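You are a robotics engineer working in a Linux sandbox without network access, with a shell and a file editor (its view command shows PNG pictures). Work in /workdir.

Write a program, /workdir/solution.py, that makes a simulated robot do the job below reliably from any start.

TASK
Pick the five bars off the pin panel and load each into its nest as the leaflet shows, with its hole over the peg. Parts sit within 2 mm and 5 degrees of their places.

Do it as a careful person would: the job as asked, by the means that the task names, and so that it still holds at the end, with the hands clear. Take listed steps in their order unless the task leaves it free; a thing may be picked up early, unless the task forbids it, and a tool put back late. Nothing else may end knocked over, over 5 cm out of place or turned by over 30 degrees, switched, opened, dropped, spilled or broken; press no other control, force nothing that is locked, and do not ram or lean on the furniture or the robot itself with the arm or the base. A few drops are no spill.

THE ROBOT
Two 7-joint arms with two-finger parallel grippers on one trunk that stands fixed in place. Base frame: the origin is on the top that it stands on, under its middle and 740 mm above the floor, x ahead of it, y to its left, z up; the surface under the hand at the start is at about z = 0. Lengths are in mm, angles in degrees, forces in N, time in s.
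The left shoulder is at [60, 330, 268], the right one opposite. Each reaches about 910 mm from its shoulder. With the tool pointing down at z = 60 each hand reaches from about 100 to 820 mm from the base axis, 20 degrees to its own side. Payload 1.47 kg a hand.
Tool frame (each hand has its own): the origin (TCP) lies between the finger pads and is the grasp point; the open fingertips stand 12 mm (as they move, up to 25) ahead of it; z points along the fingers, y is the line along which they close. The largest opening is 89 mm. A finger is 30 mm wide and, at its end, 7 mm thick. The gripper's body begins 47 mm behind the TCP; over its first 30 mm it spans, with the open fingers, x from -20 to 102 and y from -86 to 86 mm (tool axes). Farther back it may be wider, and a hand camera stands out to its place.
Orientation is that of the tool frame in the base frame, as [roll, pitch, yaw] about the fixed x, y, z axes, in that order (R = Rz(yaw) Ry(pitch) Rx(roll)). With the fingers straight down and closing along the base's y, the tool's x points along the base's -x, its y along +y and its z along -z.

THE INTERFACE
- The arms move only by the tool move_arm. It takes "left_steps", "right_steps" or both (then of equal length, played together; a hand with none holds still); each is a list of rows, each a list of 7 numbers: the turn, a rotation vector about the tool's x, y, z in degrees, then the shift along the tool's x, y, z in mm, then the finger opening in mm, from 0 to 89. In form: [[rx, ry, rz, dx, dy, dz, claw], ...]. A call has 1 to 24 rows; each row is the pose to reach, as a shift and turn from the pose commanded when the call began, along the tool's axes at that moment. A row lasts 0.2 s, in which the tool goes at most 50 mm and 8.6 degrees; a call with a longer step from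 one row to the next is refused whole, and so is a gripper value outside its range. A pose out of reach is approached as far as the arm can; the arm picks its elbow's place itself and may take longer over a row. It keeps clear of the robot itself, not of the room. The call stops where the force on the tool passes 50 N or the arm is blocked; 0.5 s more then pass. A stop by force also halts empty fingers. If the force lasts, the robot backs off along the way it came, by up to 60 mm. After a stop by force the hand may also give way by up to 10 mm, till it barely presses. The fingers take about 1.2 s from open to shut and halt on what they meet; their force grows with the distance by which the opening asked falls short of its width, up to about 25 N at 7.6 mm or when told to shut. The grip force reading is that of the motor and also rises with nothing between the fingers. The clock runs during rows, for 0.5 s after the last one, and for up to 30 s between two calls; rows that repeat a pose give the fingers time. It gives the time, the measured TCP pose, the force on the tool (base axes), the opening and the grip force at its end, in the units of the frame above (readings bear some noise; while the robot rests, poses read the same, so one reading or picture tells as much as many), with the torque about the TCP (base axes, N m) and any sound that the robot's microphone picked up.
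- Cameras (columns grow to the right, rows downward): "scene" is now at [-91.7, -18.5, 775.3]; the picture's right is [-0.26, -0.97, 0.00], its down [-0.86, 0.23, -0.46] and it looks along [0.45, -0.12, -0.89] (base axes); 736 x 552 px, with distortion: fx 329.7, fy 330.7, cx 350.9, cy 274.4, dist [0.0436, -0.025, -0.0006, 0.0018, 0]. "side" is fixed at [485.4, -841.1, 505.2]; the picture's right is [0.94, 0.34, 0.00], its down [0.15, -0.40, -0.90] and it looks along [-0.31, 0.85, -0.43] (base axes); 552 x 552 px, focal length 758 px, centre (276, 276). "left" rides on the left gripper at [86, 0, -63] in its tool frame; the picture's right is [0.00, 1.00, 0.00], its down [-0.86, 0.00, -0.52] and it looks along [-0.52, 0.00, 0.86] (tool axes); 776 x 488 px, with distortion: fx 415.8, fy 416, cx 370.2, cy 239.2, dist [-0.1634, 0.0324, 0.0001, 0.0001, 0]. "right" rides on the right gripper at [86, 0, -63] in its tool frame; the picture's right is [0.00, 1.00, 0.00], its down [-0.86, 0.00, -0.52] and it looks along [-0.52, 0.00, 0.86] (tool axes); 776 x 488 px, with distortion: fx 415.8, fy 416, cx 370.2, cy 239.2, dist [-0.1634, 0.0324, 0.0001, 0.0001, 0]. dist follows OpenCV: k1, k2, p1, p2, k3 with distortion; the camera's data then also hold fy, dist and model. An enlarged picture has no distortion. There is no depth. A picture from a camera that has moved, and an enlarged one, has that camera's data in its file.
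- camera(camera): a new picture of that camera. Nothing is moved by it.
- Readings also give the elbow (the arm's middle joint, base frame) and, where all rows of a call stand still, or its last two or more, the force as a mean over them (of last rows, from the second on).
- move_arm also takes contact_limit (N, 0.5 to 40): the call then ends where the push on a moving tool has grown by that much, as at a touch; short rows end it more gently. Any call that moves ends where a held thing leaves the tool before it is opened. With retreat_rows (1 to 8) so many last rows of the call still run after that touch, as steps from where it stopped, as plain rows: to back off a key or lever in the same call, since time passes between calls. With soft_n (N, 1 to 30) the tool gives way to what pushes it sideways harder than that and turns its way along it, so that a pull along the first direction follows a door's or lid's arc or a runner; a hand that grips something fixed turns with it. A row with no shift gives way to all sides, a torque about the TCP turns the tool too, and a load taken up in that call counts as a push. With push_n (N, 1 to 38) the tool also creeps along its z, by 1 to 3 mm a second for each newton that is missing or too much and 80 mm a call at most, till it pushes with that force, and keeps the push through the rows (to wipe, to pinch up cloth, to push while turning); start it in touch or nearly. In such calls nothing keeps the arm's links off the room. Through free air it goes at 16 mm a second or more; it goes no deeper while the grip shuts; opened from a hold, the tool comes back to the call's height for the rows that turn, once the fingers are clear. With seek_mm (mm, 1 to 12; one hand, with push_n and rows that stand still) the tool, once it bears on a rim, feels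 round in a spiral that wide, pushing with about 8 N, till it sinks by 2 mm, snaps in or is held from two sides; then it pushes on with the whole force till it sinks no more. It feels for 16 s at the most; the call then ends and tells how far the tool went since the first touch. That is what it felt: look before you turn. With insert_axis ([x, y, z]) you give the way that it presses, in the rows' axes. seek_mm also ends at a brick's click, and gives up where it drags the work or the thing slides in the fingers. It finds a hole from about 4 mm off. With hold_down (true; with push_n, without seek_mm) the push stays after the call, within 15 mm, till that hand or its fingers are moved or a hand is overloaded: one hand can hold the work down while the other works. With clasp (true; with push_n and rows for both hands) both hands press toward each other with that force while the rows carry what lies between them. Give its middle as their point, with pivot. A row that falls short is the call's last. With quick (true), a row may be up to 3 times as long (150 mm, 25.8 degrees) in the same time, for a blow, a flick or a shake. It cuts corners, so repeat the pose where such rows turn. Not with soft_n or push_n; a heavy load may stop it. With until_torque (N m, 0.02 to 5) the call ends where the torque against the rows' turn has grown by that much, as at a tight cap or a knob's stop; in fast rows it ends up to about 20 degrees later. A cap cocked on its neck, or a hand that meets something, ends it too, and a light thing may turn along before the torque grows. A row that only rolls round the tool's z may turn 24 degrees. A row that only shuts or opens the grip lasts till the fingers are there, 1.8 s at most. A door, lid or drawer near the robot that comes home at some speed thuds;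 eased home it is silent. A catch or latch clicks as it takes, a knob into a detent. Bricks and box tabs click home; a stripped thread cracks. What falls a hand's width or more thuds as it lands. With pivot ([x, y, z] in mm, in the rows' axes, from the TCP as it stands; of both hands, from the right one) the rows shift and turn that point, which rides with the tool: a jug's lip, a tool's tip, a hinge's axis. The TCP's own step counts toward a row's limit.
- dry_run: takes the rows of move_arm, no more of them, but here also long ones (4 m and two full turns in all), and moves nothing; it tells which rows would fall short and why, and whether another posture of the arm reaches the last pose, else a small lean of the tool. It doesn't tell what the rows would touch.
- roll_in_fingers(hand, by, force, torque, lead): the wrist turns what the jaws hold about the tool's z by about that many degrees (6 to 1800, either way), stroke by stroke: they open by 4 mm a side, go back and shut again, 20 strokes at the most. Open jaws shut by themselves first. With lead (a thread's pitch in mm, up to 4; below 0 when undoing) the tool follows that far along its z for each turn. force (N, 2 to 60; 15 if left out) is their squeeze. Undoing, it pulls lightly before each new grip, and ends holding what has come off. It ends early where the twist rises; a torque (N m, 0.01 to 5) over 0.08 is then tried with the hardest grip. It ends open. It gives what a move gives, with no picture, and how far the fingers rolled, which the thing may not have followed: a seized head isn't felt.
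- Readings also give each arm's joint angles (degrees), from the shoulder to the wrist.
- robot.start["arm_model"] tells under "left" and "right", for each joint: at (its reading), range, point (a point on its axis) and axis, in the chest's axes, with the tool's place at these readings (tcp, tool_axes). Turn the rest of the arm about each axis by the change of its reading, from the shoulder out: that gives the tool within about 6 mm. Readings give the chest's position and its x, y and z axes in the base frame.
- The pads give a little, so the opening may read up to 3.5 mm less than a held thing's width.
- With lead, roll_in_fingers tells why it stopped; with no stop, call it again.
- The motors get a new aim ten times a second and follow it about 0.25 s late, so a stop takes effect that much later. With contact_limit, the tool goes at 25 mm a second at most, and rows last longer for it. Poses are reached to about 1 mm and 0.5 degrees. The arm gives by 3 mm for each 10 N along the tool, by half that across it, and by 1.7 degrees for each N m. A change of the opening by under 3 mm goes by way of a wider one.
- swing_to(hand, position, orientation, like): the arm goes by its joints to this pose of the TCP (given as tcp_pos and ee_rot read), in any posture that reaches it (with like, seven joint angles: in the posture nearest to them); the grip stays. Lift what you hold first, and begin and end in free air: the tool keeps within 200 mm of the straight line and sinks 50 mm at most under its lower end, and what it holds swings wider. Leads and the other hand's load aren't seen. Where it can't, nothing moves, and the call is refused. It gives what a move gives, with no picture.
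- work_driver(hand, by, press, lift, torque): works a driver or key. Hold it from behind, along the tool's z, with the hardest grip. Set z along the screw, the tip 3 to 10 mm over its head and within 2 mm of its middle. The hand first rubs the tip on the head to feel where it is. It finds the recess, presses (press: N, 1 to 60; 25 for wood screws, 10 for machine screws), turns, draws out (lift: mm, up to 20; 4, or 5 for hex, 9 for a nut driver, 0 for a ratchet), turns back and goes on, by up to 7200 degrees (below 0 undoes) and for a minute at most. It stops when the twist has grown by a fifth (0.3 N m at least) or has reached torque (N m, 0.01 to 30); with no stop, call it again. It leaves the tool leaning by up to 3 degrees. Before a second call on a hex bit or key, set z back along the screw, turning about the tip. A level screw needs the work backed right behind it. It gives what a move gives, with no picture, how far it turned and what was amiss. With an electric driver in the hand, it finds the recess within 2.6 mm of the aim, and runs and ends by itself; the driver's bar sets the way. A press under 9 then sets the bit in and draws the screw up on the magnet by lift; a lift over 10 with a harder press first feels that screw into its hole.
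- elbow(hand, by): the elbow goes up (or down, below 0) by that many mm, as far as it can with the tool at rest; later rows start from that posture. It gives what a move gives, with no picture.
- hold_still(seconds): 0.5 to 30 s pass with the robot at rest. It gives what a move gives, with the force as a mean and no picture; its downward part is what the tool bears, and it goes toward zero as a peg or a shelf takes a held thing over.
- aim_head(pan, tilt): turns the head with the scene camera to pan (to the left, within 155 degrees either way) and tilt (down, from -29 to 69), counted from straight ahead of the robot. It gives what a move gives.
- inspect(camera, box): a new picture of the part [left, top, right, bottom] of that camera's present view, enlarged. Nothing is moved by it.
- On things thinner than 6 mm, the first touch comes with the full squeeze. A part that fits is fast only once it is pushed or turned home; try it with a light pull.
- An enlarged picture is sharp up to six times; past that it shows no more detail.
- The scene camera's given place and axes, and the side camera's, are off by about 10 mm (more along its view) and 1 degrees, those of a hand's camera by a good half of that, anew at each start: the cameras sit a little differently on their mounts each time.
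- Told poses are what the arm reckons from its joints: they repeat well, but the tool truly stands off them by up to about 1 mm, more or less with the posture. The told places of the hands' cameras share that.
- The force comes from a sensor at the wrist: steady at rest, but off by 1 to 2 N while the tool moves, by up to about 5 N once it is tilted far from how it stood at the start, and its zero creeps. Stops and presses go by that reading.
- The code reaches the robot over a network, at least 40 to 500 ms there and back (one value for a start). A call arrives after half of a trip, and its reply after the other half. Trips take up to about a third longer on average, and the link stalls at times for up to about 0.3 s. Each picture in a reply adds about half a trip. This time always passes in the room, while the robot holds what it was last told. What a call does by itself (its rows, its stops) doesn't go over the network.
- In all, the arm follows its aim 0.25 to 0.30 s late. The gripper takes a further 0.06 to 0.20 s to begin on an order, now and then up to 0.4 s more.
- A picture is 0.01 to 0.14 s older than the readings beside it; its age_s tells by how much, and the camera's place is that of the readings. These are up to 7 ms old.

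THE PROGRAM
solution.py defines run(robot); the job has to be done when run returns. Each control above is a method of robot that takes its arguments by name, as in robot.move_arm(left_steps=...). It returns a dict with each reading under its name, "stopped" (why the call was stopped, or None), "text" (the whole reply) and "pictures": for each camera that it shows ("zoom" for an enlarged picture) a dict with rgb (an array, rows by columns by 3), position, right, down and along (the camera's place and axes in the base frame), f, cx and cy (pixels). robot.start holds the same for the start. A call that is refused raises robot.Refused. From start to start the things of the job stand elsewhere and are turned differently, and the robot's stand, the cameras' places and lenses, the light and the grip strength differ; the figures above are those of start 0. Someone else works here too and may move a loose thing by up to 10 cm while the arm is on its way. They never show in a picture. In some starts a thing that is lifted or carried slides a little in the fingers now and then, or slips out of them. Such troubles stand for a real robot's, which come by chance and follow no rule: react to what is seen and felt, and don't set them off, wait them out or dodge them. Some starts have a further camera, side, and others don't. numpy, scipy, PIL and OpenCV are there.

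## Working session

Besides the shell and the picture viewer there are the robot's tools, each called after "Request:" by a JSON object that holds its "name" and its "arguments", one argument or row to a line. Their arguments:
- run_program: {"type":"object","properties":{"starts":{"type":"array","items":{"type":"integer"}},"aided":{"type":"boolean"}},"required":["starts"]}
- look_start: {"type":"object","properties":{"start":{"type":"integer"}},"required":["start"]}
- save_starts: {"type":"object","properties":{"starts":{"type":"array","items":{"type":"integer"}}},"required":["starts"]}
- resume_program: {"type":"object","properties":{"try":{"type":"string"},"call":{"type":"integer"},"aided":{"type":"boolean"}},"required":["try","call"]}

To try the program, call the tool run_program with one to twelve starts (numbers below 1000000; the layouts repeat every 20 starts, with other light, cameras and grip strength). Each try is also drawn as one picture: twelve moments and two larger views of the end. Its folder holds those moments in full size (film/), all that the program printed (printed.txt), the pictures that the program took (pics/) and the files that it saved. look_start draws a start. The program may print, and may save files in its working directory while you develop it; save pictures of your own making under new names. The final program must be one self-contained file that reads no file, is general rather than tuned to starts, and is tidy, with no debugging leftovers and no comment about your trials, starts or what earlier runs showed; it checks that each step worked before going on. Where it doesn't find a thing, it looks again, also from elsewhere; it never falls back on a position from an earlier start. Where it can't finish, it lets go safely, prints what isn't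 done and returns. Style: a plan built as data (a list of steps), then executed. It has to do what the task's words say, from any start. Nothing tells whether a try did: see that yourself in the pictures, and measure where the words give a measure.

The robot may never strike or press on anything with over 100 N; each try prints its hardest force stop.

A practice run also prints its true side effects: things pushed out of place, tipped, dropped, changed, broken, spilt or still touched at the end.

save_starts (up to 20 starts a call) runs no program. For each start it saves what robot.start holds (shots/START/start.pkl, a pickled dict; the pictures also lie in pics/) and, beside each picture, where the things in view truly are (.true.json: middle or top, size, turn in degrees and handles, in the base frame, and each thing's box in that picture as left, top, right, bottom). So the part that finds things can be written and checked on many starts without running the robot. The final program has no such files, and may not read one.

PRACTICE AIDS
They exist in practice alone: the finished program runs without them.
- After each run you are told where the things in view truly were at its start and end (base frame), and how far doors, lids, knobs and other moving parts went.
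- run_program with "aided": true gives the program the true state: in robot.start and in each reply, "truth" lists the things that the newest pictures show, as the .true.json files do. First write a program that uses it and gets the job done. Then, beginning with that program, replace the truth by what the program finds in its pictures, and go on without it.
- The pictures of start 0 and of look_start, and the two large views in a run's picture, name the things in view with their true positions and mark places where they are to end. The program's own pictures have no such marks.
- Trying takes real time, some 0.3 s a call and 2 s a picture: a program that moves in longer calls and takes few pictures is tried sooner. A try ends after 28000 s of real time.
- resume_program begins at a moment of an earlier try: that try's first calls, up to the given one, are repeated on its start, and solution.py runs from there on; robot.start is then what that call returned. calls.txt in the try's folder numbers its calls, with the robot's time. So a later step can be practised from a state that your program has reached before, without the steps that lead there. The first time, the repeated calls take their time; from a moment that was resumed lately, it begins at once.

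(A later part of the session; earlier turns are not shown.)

View /workdir/pics/a.png

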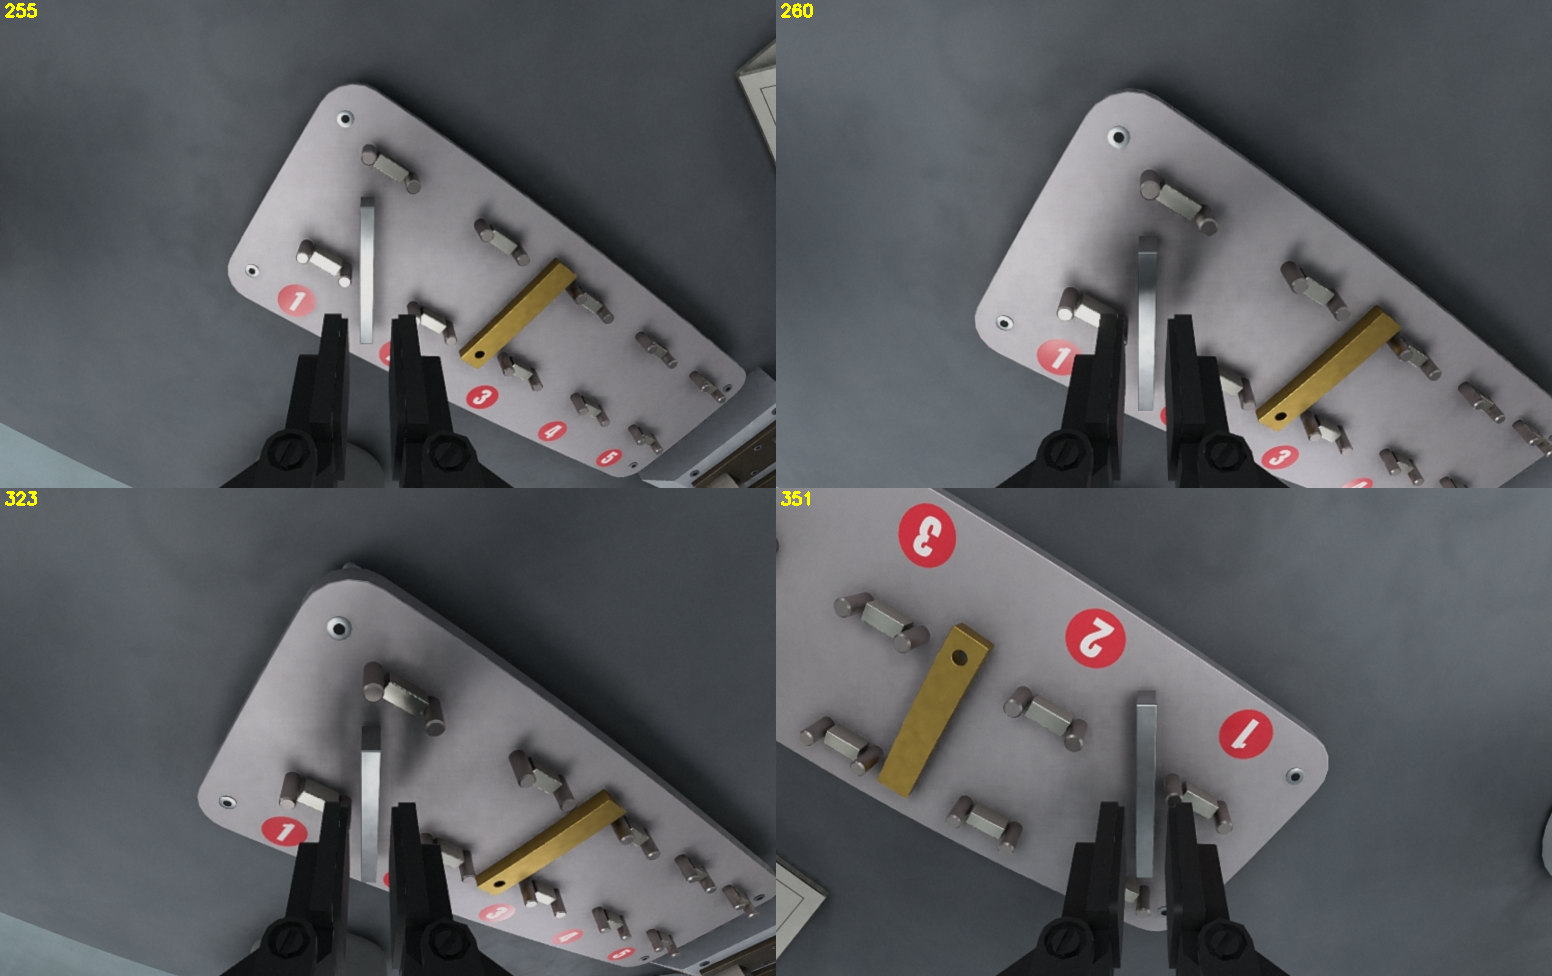

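```bash
cd /workdir; wc -l src/*.py; cat src/10_head.py src/20_parts.py src/65_grips.py
```

```text
   91 src/10_head.py
   95 src/20_parts.py
  198 src/30_view.py
  327 src/40_bars.py
  241 src/50_bench.py
  144 src/60_arm.py
  140 src/65_grips.py
  501 src/70_job.py
   49 src/80_plan.py
 1786 total
"""Load the five drilled bars from the pin panel into their nests, as the leaflet shows.

The right hand does the work. Its camera is calibrated on the number discs and screws of the panel
and the fixture, and every later picture is tied to the same marks, so that a bar and its place are
always measured against each other. Lengths are in mm, angles in degrees, poses are 4 x 4 matrices.
"""
from collections import namedtuple
from contextlib import suppress
from copy import copy
from functools import lru_cache
from itertools import islice, product

import cv2
import numpy as np
from scipy.optimize import least_squares, linear_sum_assignment
from scipy.spatial.transform import Rotation


class Setback(Exception):
    """A step did not work out; it may be tried again."""


class OutOfReach(Setback):
    """The arm cannot follow a way."""


class Blocked(Setback):
    """A bar cannot be taken as things lie now."""


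# ---------------------------------------------------------------- geometry

def frame(xyz=(0, 0, 0), yaw=0.0, pitch=0.0, roll=0.0):
    pose = np.eye(4)
    pose[:3, :3] = Rotation.from_euler("xyz", [roll, pitch, yaw], degrees=True).as_matrix()
    pose[:3, 3] = xyz
    return pose


def small(change):
    """The pose made of a shift and a rotation vector."""
    pose = np.eye(4)
    pose[:3, :3] = Rotation.from_rotvec(change[3:], degrees=True).as_matrix()
    pose[:3, 3] = change[:3]
    return pose


def between(start, end):
    """Shift and rotation vector that lead from one pose to another, in the axes of the first."""
    step = np.linalg.inv(start) @ end
    return np.r_[step[:3, 3], Rotation.from_matrix(step[:3, :3]).as_rotvec(degrees=True)]


def put(pose, points):
    return np.asarray(points, float) @ pose[:3, :3].T + pose[:3, 3]


def local(pose, points):
    return (np.asarray(points, float) - pose[:3, 3]) @ pose[:3, :3]


def raised(pose, by):
    return frame((0, 0, by)) @ pose


def backed_off(tool, by):
    """A tool pose, moved up as steeply as the plane of its pads allows."""
    return frame(by * unit(np.array([0, 0, 1]) - tool[2, 1] * tool[:3, 1])) @ tool


def heading(pose):
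    return np.degrees(np.arctan2(pose[1, 0], pose[0, 0]))


def wrap(angle):
    return (angle + 180) % 360 - 180


def unit(vectors):
    return vectors / (np.linalg.norm(vectors, axis=-1, keepdims=True) + 1e-9)


def lattice(xs, ys, zs):
    return np.stack(np.meshgrid(xs, ys, zs, indexing="ij"), -1).reshape(-1, 3).astype(float)


def pointing_down(xyz, yaw, lean=0.0):
    """Tool pose whose camera faces along yaw; a positive lean makes it look more steeply down."""
    return frame(xyz, yaw) @ np.diag([-1.0, 1, -1, 1]) @ frame(pitch=lean)


# ---------------------------------------------------------------- the parts' shapes
# A part's frame stands on the bench: x away from the reader of its numbers, y to the reader's left.
# A bar's frame is at its middle, with x toward the hole.

BAR_HALF = np.array([35.0, 6.5, 3.0])
HOLE_X, HOLE_RADIUS, EDGE_RADIUS = 27.0, 2.65, 0.6
STATIONS = np.array([120.0, 60.0, 0.0, -60.0, -120.0])
BAR_HULL = lattice(np.linspace(-35, 35, 15), [-6.5, 0, 6.5], [-3, 3])
PANEL_TOP, REST_TOP, PIN_TOP, NEST_FLOOR, NEST_WALL = 24.0, 31.0, 37.0, 46.0, 54.0
SHEET_LEAN, SHEET_HALF_WIDTH, SHEET_HEIGHT = 30.0, 210.0, 266.0
SHEET = frame(pitch=SHEET_LEAN - 90)
PLAN_Y, PLAN_DISC_X, PLAN_BAR_X = -31.5 - 34.8 * np.arange(5), 35.0, 72.0

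# A part is known by its marks, by points where it is light, and by areas that have at most a given
# share of that light. Its blocks are (x, y, half length, half width, top).
Mark = namedtuple("Mark", "pose radius kind")
Part = namedtuple("Part", "marks light dark blocks")
ROW = np.arange(-150, 151, 30)

PANEL = Part(
    marks=[Mark(frame((-55, y, PANEL_TOP)), 9.45, "disc") for y in STATIONS]
    + [Mark(frame((x, y, 24.6)), 1.6, "screw") for x in (-52, 32) for y in (-146, 146)],
    light=np.r_[lattice([-12, 12, 42], np.add.outer(STATIONS, [-15, 15, 30]).ravel(), [PANEL_TOP]),
                lattice([-55], ROW[::2], [PANEL_TOP])],
    dark=[(lattice([-95, 65], ROW, [10]), 0.7)]
    + [(lattice([-50, -25, 0, 20, 40], [170 * end, 180 * end], [15]), 0.7) for end in (-1, 1)],
    blocks=[(-10, 0, 58, 158, PANEL_TOP)]
    + [block for x, y in product((-26, 26), STATIONS)
       for block in ((x, y, 3, 13.8, REST_TOP), (x, y - 10.8, 3, 3, PIN_TOP), (x, y + 10.8, 3, 3, PIN_TOP))])

FIXTURE = Part(
    marks=[Mark(frame((-61.2, y, 20.1), pitch=-36), 10.4, "disc") for y in STATIONS]
    + [Mark(frame((9 * s, y + 14 * s, 32.6)), 1.6, "screw") for y in STATIONS for s in (-1, 1)]
    + [Mark(frame((x, y, 28.6)), 1.6, "screw") for x in (-36, 38) for y in (-150, 150)],
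    light=lattice([-60, -50, -20, -10, 0, 10, 20, 30], ROW[::2], [27]),
    dark=[(lattice([-6, 0, 6], np.r_[STATIONS - 14, STATIONS + 14], [32]), 0.5), (lattice([-95, 72], ROW, [10]), 0.7)]
    + [(lattice([-62, -52, 0, 50], [170 * end, 180 * end], [20]), 0.7) for end in (-1, 1)],
    blocks=[(1 - 2.75 * k, 0, 51 + 2.75 * k, 158, min(28, 32 - 4 * k)) for k in range(1, 5)]
    + [(0, y, 45, 21, 32) for y in STATIONS]
    + [block for end, y in product((-1, 1), STATIONS)
       for block in ((31.5 * end, y, 10.8, 12.5, NEST_FLOOR), (39.8 * end, y, 2.5, 12.5, NEST_WALL),
                     (31.5 * end, y - 10, 10.8, 2.5, NEST_WALL), (31.5 * end, y + 10, 10.8, 2.5, NEST_WALL))])

LEAFLET = Part(
    marks=[Mark(SHEET @ frame((x + dx * k, y + dy * k, 0)), 5.8, "disc") for k in range(5)
           for x, y, dx, dy in ((64, 171, -5.4, -32), (PLAN_DISC_X, PLAN_Y[0], 0, -34.8), (200, 171, -5.4, -32))],
    light=put(SHEET, lattice([14, 145], np.arange(-180, 181, 30), [0])),
    dark=[(put(SHEET, lattice([66, 78], np.r_[PLAN_Y - 8, PLAN_Y + 8], [0])), 0.7), (lattice([-14], ROW, [0]), 0.8)],
    blocks=[])

PARTS = {"panel": PANEL, "fixture": FIXTURE, "leaflet": LEAFLET}
MAST_BLOCKS = [(0, 0, 50, 50, 62), (0, 0, 32, 32, 100), (-15, 0, 88, 27, 118), (-25, 0, 40, 22, 450)]

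# The gripper, in the tool frame.
CAMERA = frame((86.15, 0, -63.2), yaw=90, roll=-31.12)
FINGER_HALF_WIDTH, FINGER_THIN, FINGER_THICK, FINGER_STEP = 15.5, 7.2, 14.0, 7.0
WRIST_BEHIND, WRIST_OFFSET, TIGHTEST_FOLD = 247.0, 76.0, 144.0
EASY_TWIST, UTMOST_TWIST = 148.0, 172.0
WRIST_ROOM, WRIST_ROOM_ON_THE_WAY = 195.0, 225.0
WIDE_OPEN = 89.0


def fingertip(opening):
    """How far the fingertips stand ahead of the TCP."""
    return np.interp(opening, [0, 13, 22, 35, 50, 70, 89], [24.7, 24.7, 24.4, 23.4, 21.6, 17.6, 12.0])


def finger_boxes(opening):
    """Corners of the thin and thick part of each finger, and of its knuckle."""
    inner, tip = opening / 2, fingertip(opening)
    shapes = ((FINGER_HALF_WIDTH, 0, FINGER_THIN, tip - 45, tip),
              (10, FINGER_THIN, FINGER_THICK, tip - 45, tip - FINGER_STEP),
              (15, 2, 32, -47, tip - 32))
    return [lattice([-x, x], [side * (inner + y0), side * (inner + y1)], [z0, z1])
            for side in (-1, 1) for x, y0, y1, z0, z1 in shapes]


def finger_ends(opening):
    """Points on the faces of the fingers that lead when the hand goes down."""
    xs, tip = np.linspace(-FINGER_HALF_WIDTH, FINGER_HALF_WIDTH, 6), fingertip(opening)
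    one = np.r_[lattice(xs, opening / 2 + np.array([0, FINGER_THIN]), [tip]),
                lattice(xs[[0, -1]], opening / 2 + np.array([0, FINGER_THIN]), tip - np.array([5, 10, 16])),
                lattice(np.linspace(-11, 11, 4), [opening / 2 + FINGER_THICK], [tip - FINGER_STEP])]
    return np.r_[one, one * [1, -1, 1]]


def hand_hull(opening):
    """Points on the gripper's body, knuckles, camera and wrist."""
    return np.r_[lattice([-24, 0, 24], np.linspace(-62, 62, 7), [-47, -100]),
                 lattice([-15, 15], [-opening / 2 - 48, opening / 2 + 48], [-35]),
                 lattice([68, 86, 105], [-17, 0, 17], [-50, -95]),
                 lattice([-62], [-18, 18], [-70, -125]),
                 lattice([-50, 0, 50], [-50, 0, 50], [-150, -220, -290])]


# ---------------------------------------------------------------- choosing a grip

# grasp is the tool's pose in the bar's frame. A goal of None means a bare spot of the bench.
Transfer = namedtuple("Transfer", "grasp opening goal")
OPENINGS = (22.0, 18.0)


def firm_grasps():
    """Grasps across a bar's width, with both corners of each fingertip below its top. Deep and central ones first."""
    ranked, depths = [], (10, 7.5, 5, 4.2, 3.5)
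    for facing, lean, along, depth in product((0, 180), range(-18, 19, 3), np.arange(-21, 22, 1.5), depths):
        if depth - FINGER_HALF_WIDTH * abs(np.tan(np.radians(lean))) >= 1.5:
            tool = pointing_down((along, 0, BAR_HALF[2] - depth), facing, lean) @ frame((0, 0, -fingertip(13)))
            ranked.append((abs(along) + 0.4 * abs(lean) + 20 / (depth - 2.5) + facing / 1000, tool))
    return np.array([tool for _, tool in sorted(ranked, key=lambda grasp: grasp[0])])


def loose_grasps(half_height):
    """All the grasps whose pads cover a fair patch of a bar's upright faces, and how poorly each one holds."""
    face = lattice(np.arange(-34.5, 35), [0], np.arange(0.5 - half_height, half_height))
    tips = lattice(np.arange(-48, 49, 1.5), [0], np.arange(-half_height, half_height + 9, 0.8))
    grasps, costs = [], []
    for lean in range(-48, 49, 6):
        attitude = pointing_down((0, 0, 0), 0, lean)
        x, _, z = local(attitude, face).T
        for tip, (tip_x, _, tip_z) in zip(tips, local(attitude, tips)):
            covered = (np.abs(x - tip_x) < FINGER_HALF_WIDTH - 1) & (z < tip_z)
            if covered.sum() >= 18 and face[covered, 2].min() < half_height - 2:
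                grasps.append(frame(tip) @ attitude @ frame((0, 0, -fingertip(13))))
                costs.append((abs(face[covered, 0].mean()) + 6) / np.sqrt(covered.sum()))
    return np.array(grasps), np.array(costs)


FIRM_GRASPS = firm_grasps()
LOOSE_GRASPS = {13: loose_grasps(BAR_HALF[2]), 6: loose_grasps(BAR_HALF[1])}
# The closed fingertips on a bar's top, in a level frame there.
PRESSES = np.array([pointing_down((along, aside, FINGER_HALF_WIDTH * np.sin(np.radians(abs(lean)))), facing, lean)
                    @ frame((0, 0, -fingertip(0))) for facing, lean, aside, along
                    in product((0, 180, 90, 270), (0, 15, -15), (0, 4, -4, 8, -8), (0, 14, -14))])
# Shifts and turns by which a bar may be slid, in a level frame at its middle. The small ones first.
DRAGS = sorted(((length * np.cos(way), length * np.sin(way), 0, 0, 0, turn)
                for length, way in product((5, 10, 20, 32, 45, 60, 80, 100), np.radians(np.arange(0, 360, 45)))
                for turn in (0, 20, -20, 40, -40) if length < 25 or not turn), key=np.linalg.norm)


class Planner:
    """Chooses how to handle a bar, among the other things as the bench knows them."""

    def __init__(self, bench, arm, colour, nest):
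        self.bench, self.arm, self.colour, self.nest = bench, arm, colour, nest

    def is_clear(self, tools, opening, margin):
        """Which of these tool poses keep the fingers a margin from all other things, and the body some more."""
        fine, more = np.ones(len(tools), bool), 2.5 * margin
        for points, aside, above in ((finger_ends(opening), margin, 0.6), (hand_hull(opening), more, more)):
            if fine.any():
                fine[fine] = self.bench.headroom(tools[fine], points, aside, self.colour) > above
        return fine

    def is_usable(self, tools, opening, margin):
        """Which tool poses are clear, unlike any that has failed, and easy for the arm (less so at a tight margin)."""
        fine = self.arm.is_easy(tools, margin < 1.5) & (tools[:, 2, 2] < -np.cos(np.radians(42)))
        for pose, reach in self.bench.spoilt:
            fine &= ((np.linalg.norm(tools[:, :3, 3] - pose[:3, 3], axis=1) > reach)
                     | (np.linalg.norm(tools[:, :3, :3] - pose[:3, :3], axis=(1, 2)) > 0.2))
        fine[fine] = self.is_clear(tools[fine], opening, margin)
        return fine

    def fitting(self, grasps, bar, opening, margin):
        return grasps[self.is_usable(bar @ grasps, opening, margin)]

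    def leads_to_nest(self, bar, margin):
        """Whether a bar at this pose could go to the nest in one firm grasp."""
        grasps = self.fitting(FIRM_GRASPS, bar, OPENINGS[-1], margin)
        return len(self.fitting(grasps, self.nest, OPENINGS[-1], margin)) > 0

    def firm_transfer(self, bar):
        """A firm grasp that takes a bar to its nest, or else to a cradle from which it can be taken there."""
        cradles = [pose for pose in self.bench.free_cradles(self.colour) if np.linalg.norm(between(bar, pose)) > 3]
        cradles.sort(key=lambda cradle: np.linalg.norm((cradle - bar)[:3, 3]) // 50)
        for margins in ((2.6, 1.6), (1.4, 0.9)):
            takes = [(self.fitting(FIRM_GRASPS, bar, opening, margin), opening, margin)
                     for margin, opening in product(margins, OPENINGS)]
            for goal, (found, opening, margin) in product([self.nest] + cradles, takes):
                found = self.fitting(found, goal, opening, margin)
                if len(found) and (goal is self.nest or self.leads_to_nest(goal, min(margins) + 0.4)):
                    return Transfer(found[0], opening, goal)
        return None

    def loose_transfer(self, bar, margin=1.0):
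        """The best grasp that at least lifts a bar, across its width or, if it lies on its side, its thickness."""
        options = []
        for upright, askew, facing in product((0, 90, -90), (0, 20, -20), (0, 180)):
            width, turn = 6 if upright else 13, frame(roll=upright + askew) @ frame(yaw=facing)
            if abs((bar @ turn)[2, 1]) > 0.55 or (bar @ turn)[2, 2] < 0:
                continue
            grasps, costs = LOOSE_GRASPS[width]
            tools = bar @ turn @ grasps
            costs = costs + np.arccos(np.clip(-tools[:, 2, 2], -1, 1)) + abs(askew) / 20 - self.arm.is_easy(tools)
            for room, cost in ((7, 0), (4, 0.5)):
                opening = width + room + abs(askew) / 8
                fine = np.flatnonzero(self.is_usable(tools, opening, margin))
                if len(fine):
                    best = fine[costs[fine].argmin()]
                    options.append((costs[best] + cost, Transfer(turn @ grasps[best], opening, None)))
        return min(options, key=lambda option: option[0], default=(0, None))[1]

    def drag(self, bar):
        """Where to press on a bar that cannot be gripped, and the least motion after which it can; or None."""
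        level = frame(bar[:3, 3], heading(bar))
        presses = raised(level, np.abs(bar[2, 1:3]) @ BAR_HALF[1:]) @ PRESSES
        for change in DRAGS:
            shares = np.linspace(0, 1, int(np.linalg.norm(change)) // 4 + 1)
            way = np.array([level @ small(np.multiply(change, share)) @ np.linalg.inv(level) for share in shares])
            sunk = -self.bench.headroom(way @ bar, BAR_HULL, -1, self.colour)
            if sunk.max() > max(sunk[0], 0) + 1.5 or sunk[-1] > 2:
                continue
            fine = np.all([self.is_usable(motion @ presses, 0, 0.8) for motion in way], axis=0)
            if fine.any() and self.loose_transfer(way[-1] @ bar, 3):
                return presses[fine][0], way[-1]
        return None

    def bare_spots(self, in_hand):
        """Tool poses that stand a held bar on the bare bench, as flat as may be. The handiest ones first."""
        attitudes = [pointing_down((0, 0, 0), 0, lean) @ frame(roll=roll)
                     for lean, roll in product(range(-20, 21, 10), (0, 20, -20, 40, -40))]
        attitudes.sort(key=lambda tool: 0.2 * tool[2, 2] - abs((tool @ in_hand)[2, 2]))
        panel, points = self.bench.parts["panel"], np.r_[put(in_hand, BAR_HULL), finger_ends(13)]
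        spots = put(panel, lattice(np.arange(-130, 200, 20), np.arange(-560, 261, 30), [BAR_HALF[2]]))
        spots = spots[np.abs(np.linalg.norm((spots - self.arm.base)[:, :2], axis=1) - 410) < 110]
        spots = spots[np.argsort(np.linalg.norm(spots - self.arm.aim[:3, 3], axis=1))]
        flats = np.array([frame(spot, heading(panel) + yaw) for spot, yaw in product(spots, range(0, 360, 45))])
        patch = lattice(np.arange(-50, 51, 10), np.arange(-30, 31, 10), [0])
        flats = flats[self.bench.headroom(flats, patch, 5, self.colour) > 0]
        for attitude in attitudes[:4]:
            bar, lowest = attitude @ in_hand, put(attitude, points)[:, 2].min()
            grasp = frame(yaw=-heading(bar)) @ frame((*-bar[:2, 3], -BAR_HALF[2] - lowest)) @ attitude
            nearest = flats[self.is_usable(raised(flats @ grasp, 8), OPENINGS[0], 4)][:80]
            yield from (flat @ grasp for flat in sorted(nearest, key=lambda flat: not self.leads_to_nest(flat, 1.3)))
```

```bash
cd /workdir; cat src/70_job.py src/80_plan.py
```

```text
# ---------------------------------------------------------------- the job

CARRY_HEIGHT, CLEAR_HEIGHT, OVER_LEAFLET, SWING_HEIGHT = 112.0, 220.0, 330.0, 360.0
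GRIP_GATE, PLACE_GATE = 15.0, 11.5


class Job:
    def __init__(self, robot):
        self.robot = robot
        self.arm, self.spare = Arm(robot, "right"), Arm(robot, "left")
        self.bench = Bench()
        self.nests, self.last_seen, self.leaflet_view = None, {}, None
        self.held, self.gripped, self.in_hand = None, None, None

    # -- looking

    def look(self, box=None):
        """A picture of the hand camera, tied to the marks that it shows."""
        if box is None:
            picture = self.robot.camera(camera="right")["pictures"]["right"]
        else:
            picture = self.robot.inspect(camera="right", box=[int(v) for v in box])["pictures"]["zoom"]
        view = View(picture, self.arm.gap)
        view.tool = view.told @ np.linalg.inv(CAMERA)
        view.tool[:3, 3] = self.arm.pose[:3, 3]
        view.pose = view.tool @ self.bench.mount
        view.mask_fingers(self.bench.mount)
        self.bench.tie(view)
        return view

    def viewpoint(self, target, yaw, slant, distance):
        """Tool pose that shows the target clear of the fingers, along a line slant off the vertical."""
        pose = self.arm.eased(pointing_down(target, yaw, 20 - slant))
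        for _ in range(2):
            in_view = put(pose @ CAMERA, distance * unit(np.array([0, -0.2, 1])))
            pose = self.arm.eased(frame(target - in_view) @ pose)
        return pose

    def look_at(self, target, yaw, slant, distance):
        """Go where the target can be seen and take a picture; None if no such place is in reach."""
        for more_slant, farther in ((0, 0), (0, 50), (12, 50), (-12, 100)):
            pose = self.viewpoint(target, yaw, slant + more_slant, distance + farther)
            if self.is_free([pose]) and self.travel(pose):
                return self.look()
        return None

    # -- travelling

    def is_free(self, poses):
        opening = max(self.arm.gap, self.arm.opening)
        points = np.r_[hand_hull(opening), finger_ends(opening)]
        if self.held:
            points = np.r_[points, put(self.in_hand, BAR_HULL)]
        if "leaflet" not in self.bench.parts:
            return min(put(pose, points)[:, 2].min() for pose in poses) > SHEET_HEIGHT + 10
        return self.bench.headroom(poses, points, 6, self.held).min() > 4

    def routes(self, goal):
        """Ways to a pose: up, across with a turn, and down; the low and direct ones first."""
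        start = self.arm.aim
        lowest = CARRY_HEIGHT if "leaflet" in self.bench.parts else OVER_LEAFLET
        middle = self.bench.parts["panel"][:3, 3] if "panel" in self.bench.parts else start[:3, 3]
        turn = self.arm.turn_to(goal)
        for floor in (lowest, lowest + 70, OVER_LEAFLET + 20):
            top, over = (raised(pose, max(0, floor - pose[2, 3])) for pose in (start, goal))
            ways = [[(over, turn)]]
            if abs(turn) > 40:
                for spot in (top[:3, 3], (*middle[:2], floor), over[:3, 3]):
                    before, after = top.copy(), over.copy()
                    before[:3, 3] = after[:3, 3] = spot
                    ways.append([(before, 0), (after, turn), (over, 0)])
                ways.insert(1, ways.pop(0))
            for way in ways:
                across = [top]
                for pose, by in way:
                    if np.linalg.norm(between(across[-1], pose)) > 0.01 or by:
                        across += arc(across[-1], pose, by)
                across = [self.arm.eased(pose, WRIST_ROOM_ON_THE_WAY, min(1, k / 3, (len(across) - 1 - k) / 3))
                          for k, pose in enumerate(across)]
                twists = np.abs(self.arm.twist(np.array(across)))
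                if twists.max() <= max(UTMOST_TWIST, twists[0], twists[-1]) and self.is_free(across):
                    yield across[int(floor <= start[2, 3]):] + [goal] * int(floor > goal[2, 3] or len(across) == 1)

    def follow(self, route):
        """Go along a route, each leg after a dry run of it."""
        rows = in_rows(self.arm.aim, route, 29, 6.8)
        for first in range(0, len(rows), 23):
            self.arm.raise_elbow()
            if not self.arm.reaches(rows[first:first + 23]):
                raise OutOfReach("the way is out of reach")
            self.go(rows[first:first + 23])

    def travel(self, goal, may_unwind=True):
        """Go to a pose by a clear route; where the arm cannot go on, by the next one. False if none is left."""
        for tried in range(8):
            for route in islice(self.routes(goal), tried, tried + 1):
                with suppress(OutOfReach):
                    self.follow(route)
                    return True
        return may_unwind and self.arm.is_easy(goal[None], True)[0] and self.unwind(goal) and self.travel(goal, False)

    def hover(self, tool, height):
        """Go to a place over a pose. False unless the arm can come down to that pose from there."""
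        if not self.travel(backed_off(tool, height)):
            return False
        self.arm.raise_elbow()
        return self.arm.reaches(in_rows(self.arm.aim, [tool], 20))

    def go(self, poses, **options):
        """Move through poses. With a contact limit, tells whether a touch ended the move."""
        stop = self.arm.move(poses, **options)
        if self.held and self.arm.gap < 2.4:
            self.lose()
        if stop and not ("contact_limit" in options and "as much as was asked" in stop):
            raise Setback(stop)
        return bool(stop)

    def rise(self, height=CARRY_HEIGHT):
        if self.arm.aim[2, 3] < height - 1:
            self.go([raised(self.arm.aim, height - self.arm.aim[2, 3])], step=12)

    def close_in(self, tool, view):
        """Bring the tool truly to a pose, by how far off it reads in this view.

        The joints stick a little, but alike whenever they come the same way. So the tool always
        comes from above, and does so again with its aim corrected until it is there.
        """
        arm, wanted = self.arm, tool @ np.linalg.inv(small(view.slack))
        for _ in range(4):
            miss = between(wanted, arm.pose)
            if np.linalg.norm(miss[:2]) < 0.35 and abs(miss[2]) < 1 and np.linalg.norm(miss[3:]) < 0.9:
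                break
            self.go([backed_off(wanted, 7), backed_off(wanted, 3), wanted], step=9)
            arm.trim()
        return wanted

    def lower(self, gate, by, limit):
        """Go straight down from a pose until something is touched. Returns how far down the tool came."""
        goal = frame(gate[:3, 3] - self.arm.aim[:3, 3]) @ self.arm.aim
        self.go([backed_off(goal, -by)], step=1.0, contact_limit=limit)
        return np.linalg.norm((gate - self.arm.pose)[:3, 3])

    # -- steps of the survey

    def find_panel(self):
        """Find the pin panel roughly with the head camera, turning the head if it is not in view."""
        self.bench, picture = Bench(), self.robot.start["pictures"]["scene"]
        for pan in (None, 0, -40, 40, -80, 80):
            if pan is not None:
                self.robot.aim_head(pan=pan, tilt=62)
                picture = self.robot.camera(camera="scene")["pictures"]["scene"]
            panel = find_parts(View(picture)).get("panel")
            if panel is not None:
                self.bench.parts["panel"] = panel
                return
        raise Setback("the pin panel is not in view")

    def make_room(self):
        """Turn the mast's bracket square to the panel and park the left hand high and aside."""
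        panel, spare = self.bench.parts["panel"], self.spare
        self.bench.head_pan = float(np.clip(heading(panel), -150, 150))
        self.robot.aim_head(pan=self.bench.head_pan, tilt=62)
        spots = [spare.base + (300 * np.cos(a), 300 * np.sin(a), 0) for a in np.radians(np.arange(30, -70, -5))]
        depth = max(300, local(panel, spare.aim[:3, 3])[0])
        spot = next((p for p in spots if local(panel, p)[0] < depth), spots[-1])
        lifted = raised(spare.aim, max(0, OVER_LEAFLET + 30 - spare.aim[2, 3]))
        parked = spare.aim.copy()
        parked[:3, 3] = (*spot[:2], 470)
        spare.move([lifted, parked], step=40)
        if spare.pose[2, 3] < OVER_LEAFLET:
            raise Setback("the left hand is still in the way")

    def unwind(self, pose):
        """Swing to a pose high over the bench, which leaves the arm in its plain elbow-up posture."""
        self.go([raised(self.arm.aim, max(0, SWING_HEIGHT - self.arm.aim[2, 3]))])
        return self.arm.swing(raised(pose, max(0, SWING_HEIGHT - pose[2, 3])))

    def high_over(self, part, x, y, lean):
        """A tool pose above the leaflet's height, at a place in a part's frame."""
        return self.arm.eased(self.arm.untwisted(pointing_down(put(part, (x, y, SWING_HEIGHT)), heading(part), lean)))

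    def overview(self):
        """From above the leaflet's height, find the panel, the fixture and the leaflet."""
        bench, self.arm.opening = self.bench, WIDE_OPEN
        panel = bench.parts.pop("panel")
        for x, y, lean in ((60, -150, 15), (60, -280, 15), (60, 0, 12), (120, -170, 5), (110, -400, 20), (60, 200, 12)):
            pose = self.high_over(panel, x, y, lean)
            if not (self.travel(pose) if bench.survey else self.unwind(pose)):
                continue
            view = self.look()
            for name, pose in find_parts(view).items():
                if is_new(name, pose, bench.parts):
                    bench.parts[name] = pose
            bench.calibrate(view)
            if len(bench.parts) == len(PARTS):
                return
        missing = [name for name in PARTS if name not in bench.parts]
        bench.parts.setdefault("panel", panel)
        raise Setback("not found: " + ", ".join(missing))

    def read_leaflet(self):
        """Read from the leaflet's drawing which bar belongs in which nest."""
        bench = self.bench
        for x, y, lean in ((20, -70, 4), (0, -130, 0), (40, -10, 8)):
            leaflet = bench.parts["leaflet"]
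            if not self.travel(self.high_over(leaflet, x, y, lean)):
                continue
            view = self.look()
            bench.parts["leaflet"] = find_parts(view).get("leaflet", leaflet)
            if not bench.fit_leaflet(view):
                continue
            drawing = view.pixels(put(bench.parts["leaflet"] @ SHEET, lattice([0, 120], [0, -205], [0])))
            zoom = self.look(box=np.clip(np.r_[drawing.min(0), drawing.max(0)], 0, np.tile(view.size, 2)))
            zoom.pose = view.pose @ np.linalg.inv(view.told) @ zoom.told
            self.nests, self.leaflet_view = bench.read_plan(zoom), view
            if self.nests:
                bench.survey.append(view)
                return
        raise Setback("the leaflet could not be read")

    def calibrate(self):
        """See panel and fixture from both sides, which fixes their poses and the camera's mount."""
        bench = self.bench
        self.arm.opening = 22
        for name, side, y, slant in (("panel", 0, 0, 2), ("fixture", 0, 0, 4), ("fixture", 180, 0, 26),
                                     ("panel", 180, -55, 24), ("panel", 180, 55, 14)):
            part = bench.parts[name]
            place = put(part, (-10, y, 30)), heading(part) + side, slant, 225
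            if abs(self.arm.twist(self.viewpoint(*place))) < EASY_TWIST and (view := self.look_at(*place)):
                bench.calibrate(view)
        if not bench.is_calibrated():
            raise Setback("the marks on the panel and the fixture could not be confirmed")
        bench.fit_leaflet(self.leaflet_view)

    def find_bars(self):
        """Find the five bars in the survey's pictures of the panel."""
        bench = self.bench
        panel = bench.parts["panel"]
        middle, grey = put(panel, [[0, 0, 30]]), put(panel, PANEL.light)
        views = [view for view in bench.survey if view.pose[2, 3] < SWING_HEIGHT and view.shows(middle).all()]
        bench.white = np.median(np.concatenate([view.colours(grey)[view.shows(grey)] for view in views]), axis=0)
        for bar in bench.find_bars(views, panel[:3, 3], 170):
            bench.note(views, [bar])
        for colour in LOOKS:
            self.last_seen[colour] = bench.bars.get(colour, panel)[:3, 3]

    # -- keeping track of the bars

    def forget(self, colour):
        self.last_seen[colour] = self.bench.bars.pop(colour)[:3, 3]

    def lose(self):
        colour, self.held = self.held, None
        self.last_seen[colour] = self.arm.pose[:3, 3]
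        raise Setback(f"the {colour} bar has left the fingers")

    def look_over(self, spot):
        """Two pictures of all that lies round a spot."""
        yaw = self.arm.bearing(frame(spot)) + 180
        return [view for aside, slant in ((-45, 24), (45, 12))
                if (view := self.look_at(put(frame(spot, yaw), (0, aside, 0)), yaw, slant, 240))]

    def examine(self, lead, views):
        """Add close pictures from the left and the right of what may be a bar, and note it if it is one."""
        place = lead[:3, 3]
        easiest = self.arm.bearing(frame(place)) + 180
        yaw = easiest + wrap(2 * (heading(lead) - easiest)) / 2
        for side in (-1, 1):
            targets = put(frame(place, yaw), lattice([0], side * np.array([90, 45, 0]), [0]))
            views = views + list(islice(filter(None, (self.look_at(target, yaw, 12, 165) for target in targets)), 1))
        best = self.bench.find_bars(views, place, 30)[:1]
        self.bench.note(views, [bar for bar in best if support(views, bar) > 0.68])

    def search(self, colour):
        """Look for a bar where it was last, then ever farther from there. What is in doubt gets a closer look."""
        bench, last = self.bench, np.r_[self.last_seen[colour][:2], 25]
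        grid = put(bench.parts["panel"], lattice([-10, 130, -140], np.arange(-605, 300, 170), [25]))
        grid = grid[np.linalg.norm((grid - self.arm.base)[:, :2], axis=1) < 620]
        self.arm.opening = WIDE_OPEN
        for spot in [last, *sorted(grid, key=lambda spot: np.linalg.norm(spot - last))]:
            if bench.heights(spot[None])[0] > 100:
                continue
            views, missing = self.look_over(spot), bench.missing()
            leads = bench.find_bars(views, spot, 125)
            for tilted in [other for other in missing if other in bench.bars and bench.bars[other][2, 2] < 0.999]:
                self.examine(bench.bars.pop(tilted), views)
            for lead in leads[:3]:
                if colour not in bench.bars:
                    self.examine(lead, views)
            if colour in bench.bars:
                return
        raise Blocked(f"the {colour} bar is not to be seen")

    def refit(self, colour, views):
        """Measure a bar afresh where it is thought to be. False if it does not show there."""
        bar = self.bench.bars[colour]
        bar = track_bar(views, bar @ HALF_TURN if bar[2, 2] > 0.95 and hole_evidence(views, bar) < -0.8 else bar)
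        if is_there(views, bar):
            self.bench.bars[colour] = bar
        return is_there(views, bar)

    def look_in_hand(self):
        """Measure how the bar sits between the fingers. Returns the picture of the surroundings."""
        view = self.look()
        whole = view.from_tool(self.bench.mount)
        corners = whole.pixels(put(self.in_hand, BAR_HULL))
        zoom = self.look(box=np.clip(np.r_[corners.min(0) - 35, corners.max(0) + 35], 0, np.tile(view.size, 2)))
        near = [whole, zoom.from_tool(self.bench.mount)]
        self.in_hand = fit_held_bar(near, self.gripped, self.in_hand)
        slid = np.abs(between(self.gripped, self.in_hand))
        if support(near, self.in_hand, ~IS_SIDE, 2) < 0.65 or slid[2] > 7.5 or slid[4] > 15:
            raise Setback(f"the {self.held} bar has slid too far in the fingers")
        return view

    def is_seated(self, colour):
        if colour not in self.bench.bars:
            return False
        off = between(self.bench.nest(self.nests[colour]), self.bench.bars[colour])
        return np.all(np.abs(off) < (3, 1.8, 2, 8, 3, 3))

    # -- handling

    def planner(self, colour):
        return Planner(self.bench, self.arm, colour, self.bench.nest(self.nests[colour]))

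    def give_up(self, tool, reach, why):
        """End a step, and keep the planner from tool poses within reach of this one."""
        self.bench.spoilt.append((tool, reach))
        raise Setback(why)

    def pick(self, colour, transfer):
        """Take a bar, measuring it twice on the way down."""
        bench, arm = self.bench, self.arm
        arm.opening, planned = transfer.opening, bench.bars[colour]
        if not self.hover(planned @ transfer.grasp, 58):
            self.give_up(planned @ transfer.grasp, 25, f"the {colour} bar is out of reach this way")
        views = []
        for _ in range(2):
            views.append(self.look())
            if not self.refit(colour, views) and transfer.goal is not None:
                self.forget(colour)
                self.give_up(planned @ transfer.grasp, 2, f"the {colour} bar is not where it was")
            tool = bench.bars[colour] @ transfer.grasp
            has_room = self.planner(colour).is_clear(tool[None], arm.opening, 0.3)[0]
            if not has_room or np.abs(between(planned, bench.bars[colour])).max() > 20:
                raise Setback(f"the {colour} bar does not lie as it seemed")
            gate = self.close_in(backed_off(tool, GRIP_GATE), views[-1])
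        if self.lower(gate, GRIP_GATE, 5) < GRIP_GATE - 1.5:
            for other in [other for other, bar in bench.bars.items() if np.linalg.norm((bar - tool)[:2, 3]) < 80]:
                self.forget(other)
            self.give_up(tool, 4, f"the fingers met something beside the {colour} bar")
        arm.grip(0)
        meant = np.linalg.inv(transfer.grasp)
        off = between(meant, np.linalg.inv(arm.pose @ small(views[-1].slack)) @ bench.bars[colour])
        self.forget(colour)
        if not (3.5 if transfer.goal is None else 10.5) < arm.gap < 14.5:
            self.give_up(tool, 4, f"the fingers closed to {arm.gap} mm on the {colour} bar")
        self.held, self.gripped = colour, meant @ small(off * (1, 0, 1, 0, 1, 0))
        self.in_hand = self.gripped
        if self.go([backed_off(arm.aim, by) for by in (4, 10, 18)], step=3, contact_limit=12):
            self.held = None
            self.give_up(tool, 10, f"the {colour} bar does not come free")
        self.rise()

    def tool_for(self, goal):
        """The tool's pose when the held bar is at a goal."""
        return goal @ np.linalg.inv(self.in_hand)

    def room_to_let_go(self, goal):
        """The widest opening with which the fingers can let the held bar go at a goal."""
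        for opening in (*OPENINGS, 16.5):
            if self.planner(self.held).is_clear(self.tool_for(goal)[None], opening, 0.2)[0]:
                return opening
        raise Setback(f"the {self.held} bar sits too far off in the fingers")

    def place(self, goal):
        """Lower the held bar into a nest or a cradle, and let it go once it is down."""
        arm, colour = self.arm, self.held
        if not self.hover(self.tool_for(goal), 42):
            self.give_up(self.tool_for(goal), 25, f"the place for the {colour} bar is out of reach this way")
        view = self.look_in_hand()
        for nudge in (0, 0, 1.3, -1.3):
            above = raised(goal @ frame((nudge, 0, 0)), PLACE_GATE)
            for _ in range(3):
                self.room_to_let_go(goal)
                tool = self.tool_for(above)
                self.close_in(tool, view)
                view = self.look_in_hand()
                if np.linalg.norm(between(tool, self.tool_for(above))) < 1.5:
                    break
            opening, gate = self.room_to_let_go(goal), self.close_in(self.tool_for(above), view)
            down = self.lower(gate, PLACE_GATE + 2.5, 7)
            if down > PLACE_GATE - 3.2:
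                self.let_go(goal, opening)
                return
            self.go([raised(arm.aim, down + 3)], step=4)
        raise Setback(f"the {colour} bar does not go down into its place")

    def let_go(self, expected, opening):
        """Open, rise, and measure where the bar has come to lie."""
        colour, self.held = self.held, None
        self.bench.bars[colour] = expected
        self.arm.grip(opening)
        self.go([raised(self.arm.aim, 16)], step=4)
        self.rise(self.arm.aim[2, 3] + 34)
        if not self.refit(colour, [self.look()]):
            self.forget(colour)
            raise Setback(f"the {colour} bar does not lie where it was put")

    def set_aside(self):
        """Set the held bar down by touch on a bare spot of the bench, so that it comes to lie flat."""
        arm, colour = self.arm, self.held
        self.rise()
        for tool in islice(self.planner(colour).bare_spots(self.in_hand), 0, 60, 7):
            if self.hover(tool, 40):
                break
        if not self.go([backed_off(arm.aim, (10 - arm.aim[2, 3]) / 0.75)], step=1.5, contact_limit=5):
            raise Setback(f"the {colour} bar found nothing to lie on")
        self.last_seen[colour], self.held = (arm.pose @ self.in_hand)[:3, 3], None
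        self.go([raised(arm.aim, 1.5)])
        arm.grip(arm.gap + 4)
        self.go([arm.aim @ frame((0, 0, -24))], step=4)

    def drag(self, colour):
        """Slide a bar that the fingers have no room at, by pressing lightly on it with their closed tips."""
        arm, drag = self.arm, self.planner(colour).drag(self.bench.bars[colour])
        if drag is None:
            raise Blocked(f"the fingers have no room at the {colour} bar")
        tool, motion = drag
        arm.opening = 0
        if not self.hover(tool, 50):
            self.give_up(tool, 25, f"the {colour} bar is out of reach this way")
        gate = self.close_in(backed_off(tool, GRIP_GATE), self.look())
        self.forget(colour)
        self.bench.spoilt.append((tool, 3))
        if self.lower(gate, GRIP_GATE + 4, 3) > GRIP_GATE + 3:
            raise Setback(f"the {colour} bar is not under the fingers")
        self.last_seen[colour] = put(motion, self.last_seen[colour])
        with suppress(OutOfReach):
            self.go([motion @ arm.aim], step=3, push_n=5)
        arm.aim = arm.pose

    def free_hand(self):
        """Leave the hand empty, open and raised."""
        if self.held:
            self.set_aside()
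        if 0 == self.arm.opening < self.arm.gap - 2:
            self.arm.grip(self.arm.gap + 6)
        self.rise()

    # -- steps of the loading

    def load(self, colour):
        """Bring a bar into its nest; by way of a cradle or the bench if it cannot be gripped well where it lies."""
        planner = self.planner(colour)
        for _ in range(12):
            try:
                self.free_hand()
                if colour not in self.bench.bars:
                    self.search(colour)
                if self.is_seated(colour):
                    return
                if self.bench.headroom([planner.nest], BAR_HULL, 0, colour)[0] < -2:
                    raise Blocked("another bar lies in the way")
                bar = self.bench.bars[colour]
                transfer = planner.firm_transfer(bar) or planner.loose_transfer(bar)
                if transfer is None:
                    self.drag(colour)
                    continue
                self.pick(colour, transfer)
                if transfer.goal is not None:
                    self.place(transfer.goal)
            except Blocked:
                raise
            except Setback as setback:
                print(f"{setback}; trying again")
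        if not self.is_seated(colour):
            raise Setback("it failed too often")

    def check_nests(self):
        """See from two places that each loaded bar is still in its nest, with its hole round the peg."""
        self.free_hand()
        self.arm.opening, fixture = WIDE_OPEN, self.bench.parts["fixture"]
        targets = put(fixture, lattice([0], [-40, 40], [NEST_FLOOR]))
        views = [view for target in targets if (view := self.look_at(target, heading(fixture), 14, 200))]
        if not views:
            raise Setback("the fixture cannot be looked at")
        for colour in filter(self.is_seated, LOOKS):
            nest = self.bench.nest(self.nests[colour])
            if hole_miss(views, nest) > 2 or support(views, self.bench.bars[colour], IS_SIDE) < 0.5:
                self.forget(colour)

    def withdraw(self):
        self.free_hand()
        self.rise(CLEAR_HEIGHT)

    def unloaded(self):
        """The bars that are not in their nests: the missing ones first, then those that lie highest."""
        heights = {colour: bar[2, 3] for colour, bar in self.bench.bars.items()}
        loose = [colour for colour in LOOKS if not self.is_seated(colour)]
        return sorted(loose, key=lambda colour: -heights.get(colour, np.inf))
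# ---------------------------------------------------------------- the plan

# A step that is needed by the ones after it ends its plan if it fails.
Step = namedtuple("Step", "what action arguments needed")

SURVEY = [
    Step("find the pin panel", Job.find_panel, (), True),
    Step("make room for the right hand", Job.make_room, (), True),
    Step("find the fixture and the leaflet", Job.overview, (), True),
    Step("read the leaflet", Job.read_leaflet, (), True),
    Step("measure the panel and the fixture", Job.calibrate, (), True),
    Step("find the bars", Job.find_bars, (), True),
]
CLOSING = [Step("take the hand clear", Job.withdraw, (), True)]
SURVEY_ROUNDS, LOADING_ROUNDS = 3, 4
# A step also fails, and is left to the next round, if its pictures give nothing to compute with.
UNUSABLE_DATA = (ValueError, cv2.error)


def loading_plan(job):
    """A step for each bar that is not in its nest, and a check of all the nests."""
    return [Step(f"load the {colour} bar into nest {job.nests[colour] + 1}", Job.load, (colour,), False)
            for colour in job.unloaded()] + [Step("check the nests", Job.check_nests, (), True)]


def carry_out(job, plan):
    """Do the steps in their order. Returns whether the plan's end was reached."""
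    for step in plan:
        try:
            step.action(job, *step.arguments)
        except (Setback, job.robot.Refused, *UNUSABLE_DATA) as trouble:
            print(f"could not {step.what}: {trouble}")
            if step.needed:
                return False
    return True


def run(robot):
    job, checked = Job(robot), False
    if any(carry_out(job, SURVEY) for _ in range(SURVEY_ROUNDS)):
        for _ in range(LOADING_ROUNDS):
            checked = carry_out(job, loading_plan(job))
            if checked and not job.unloaded():
                break
    carry_out(job, CLOSING)
    for colour in job.unloaded():
        print(f"NOT DONE: the {colour} bar is not in its nest")
    if not job.unloaded():
        print("all five bars are in their nests" + ("" if checked else ", but they could not be checked at the end"))
```

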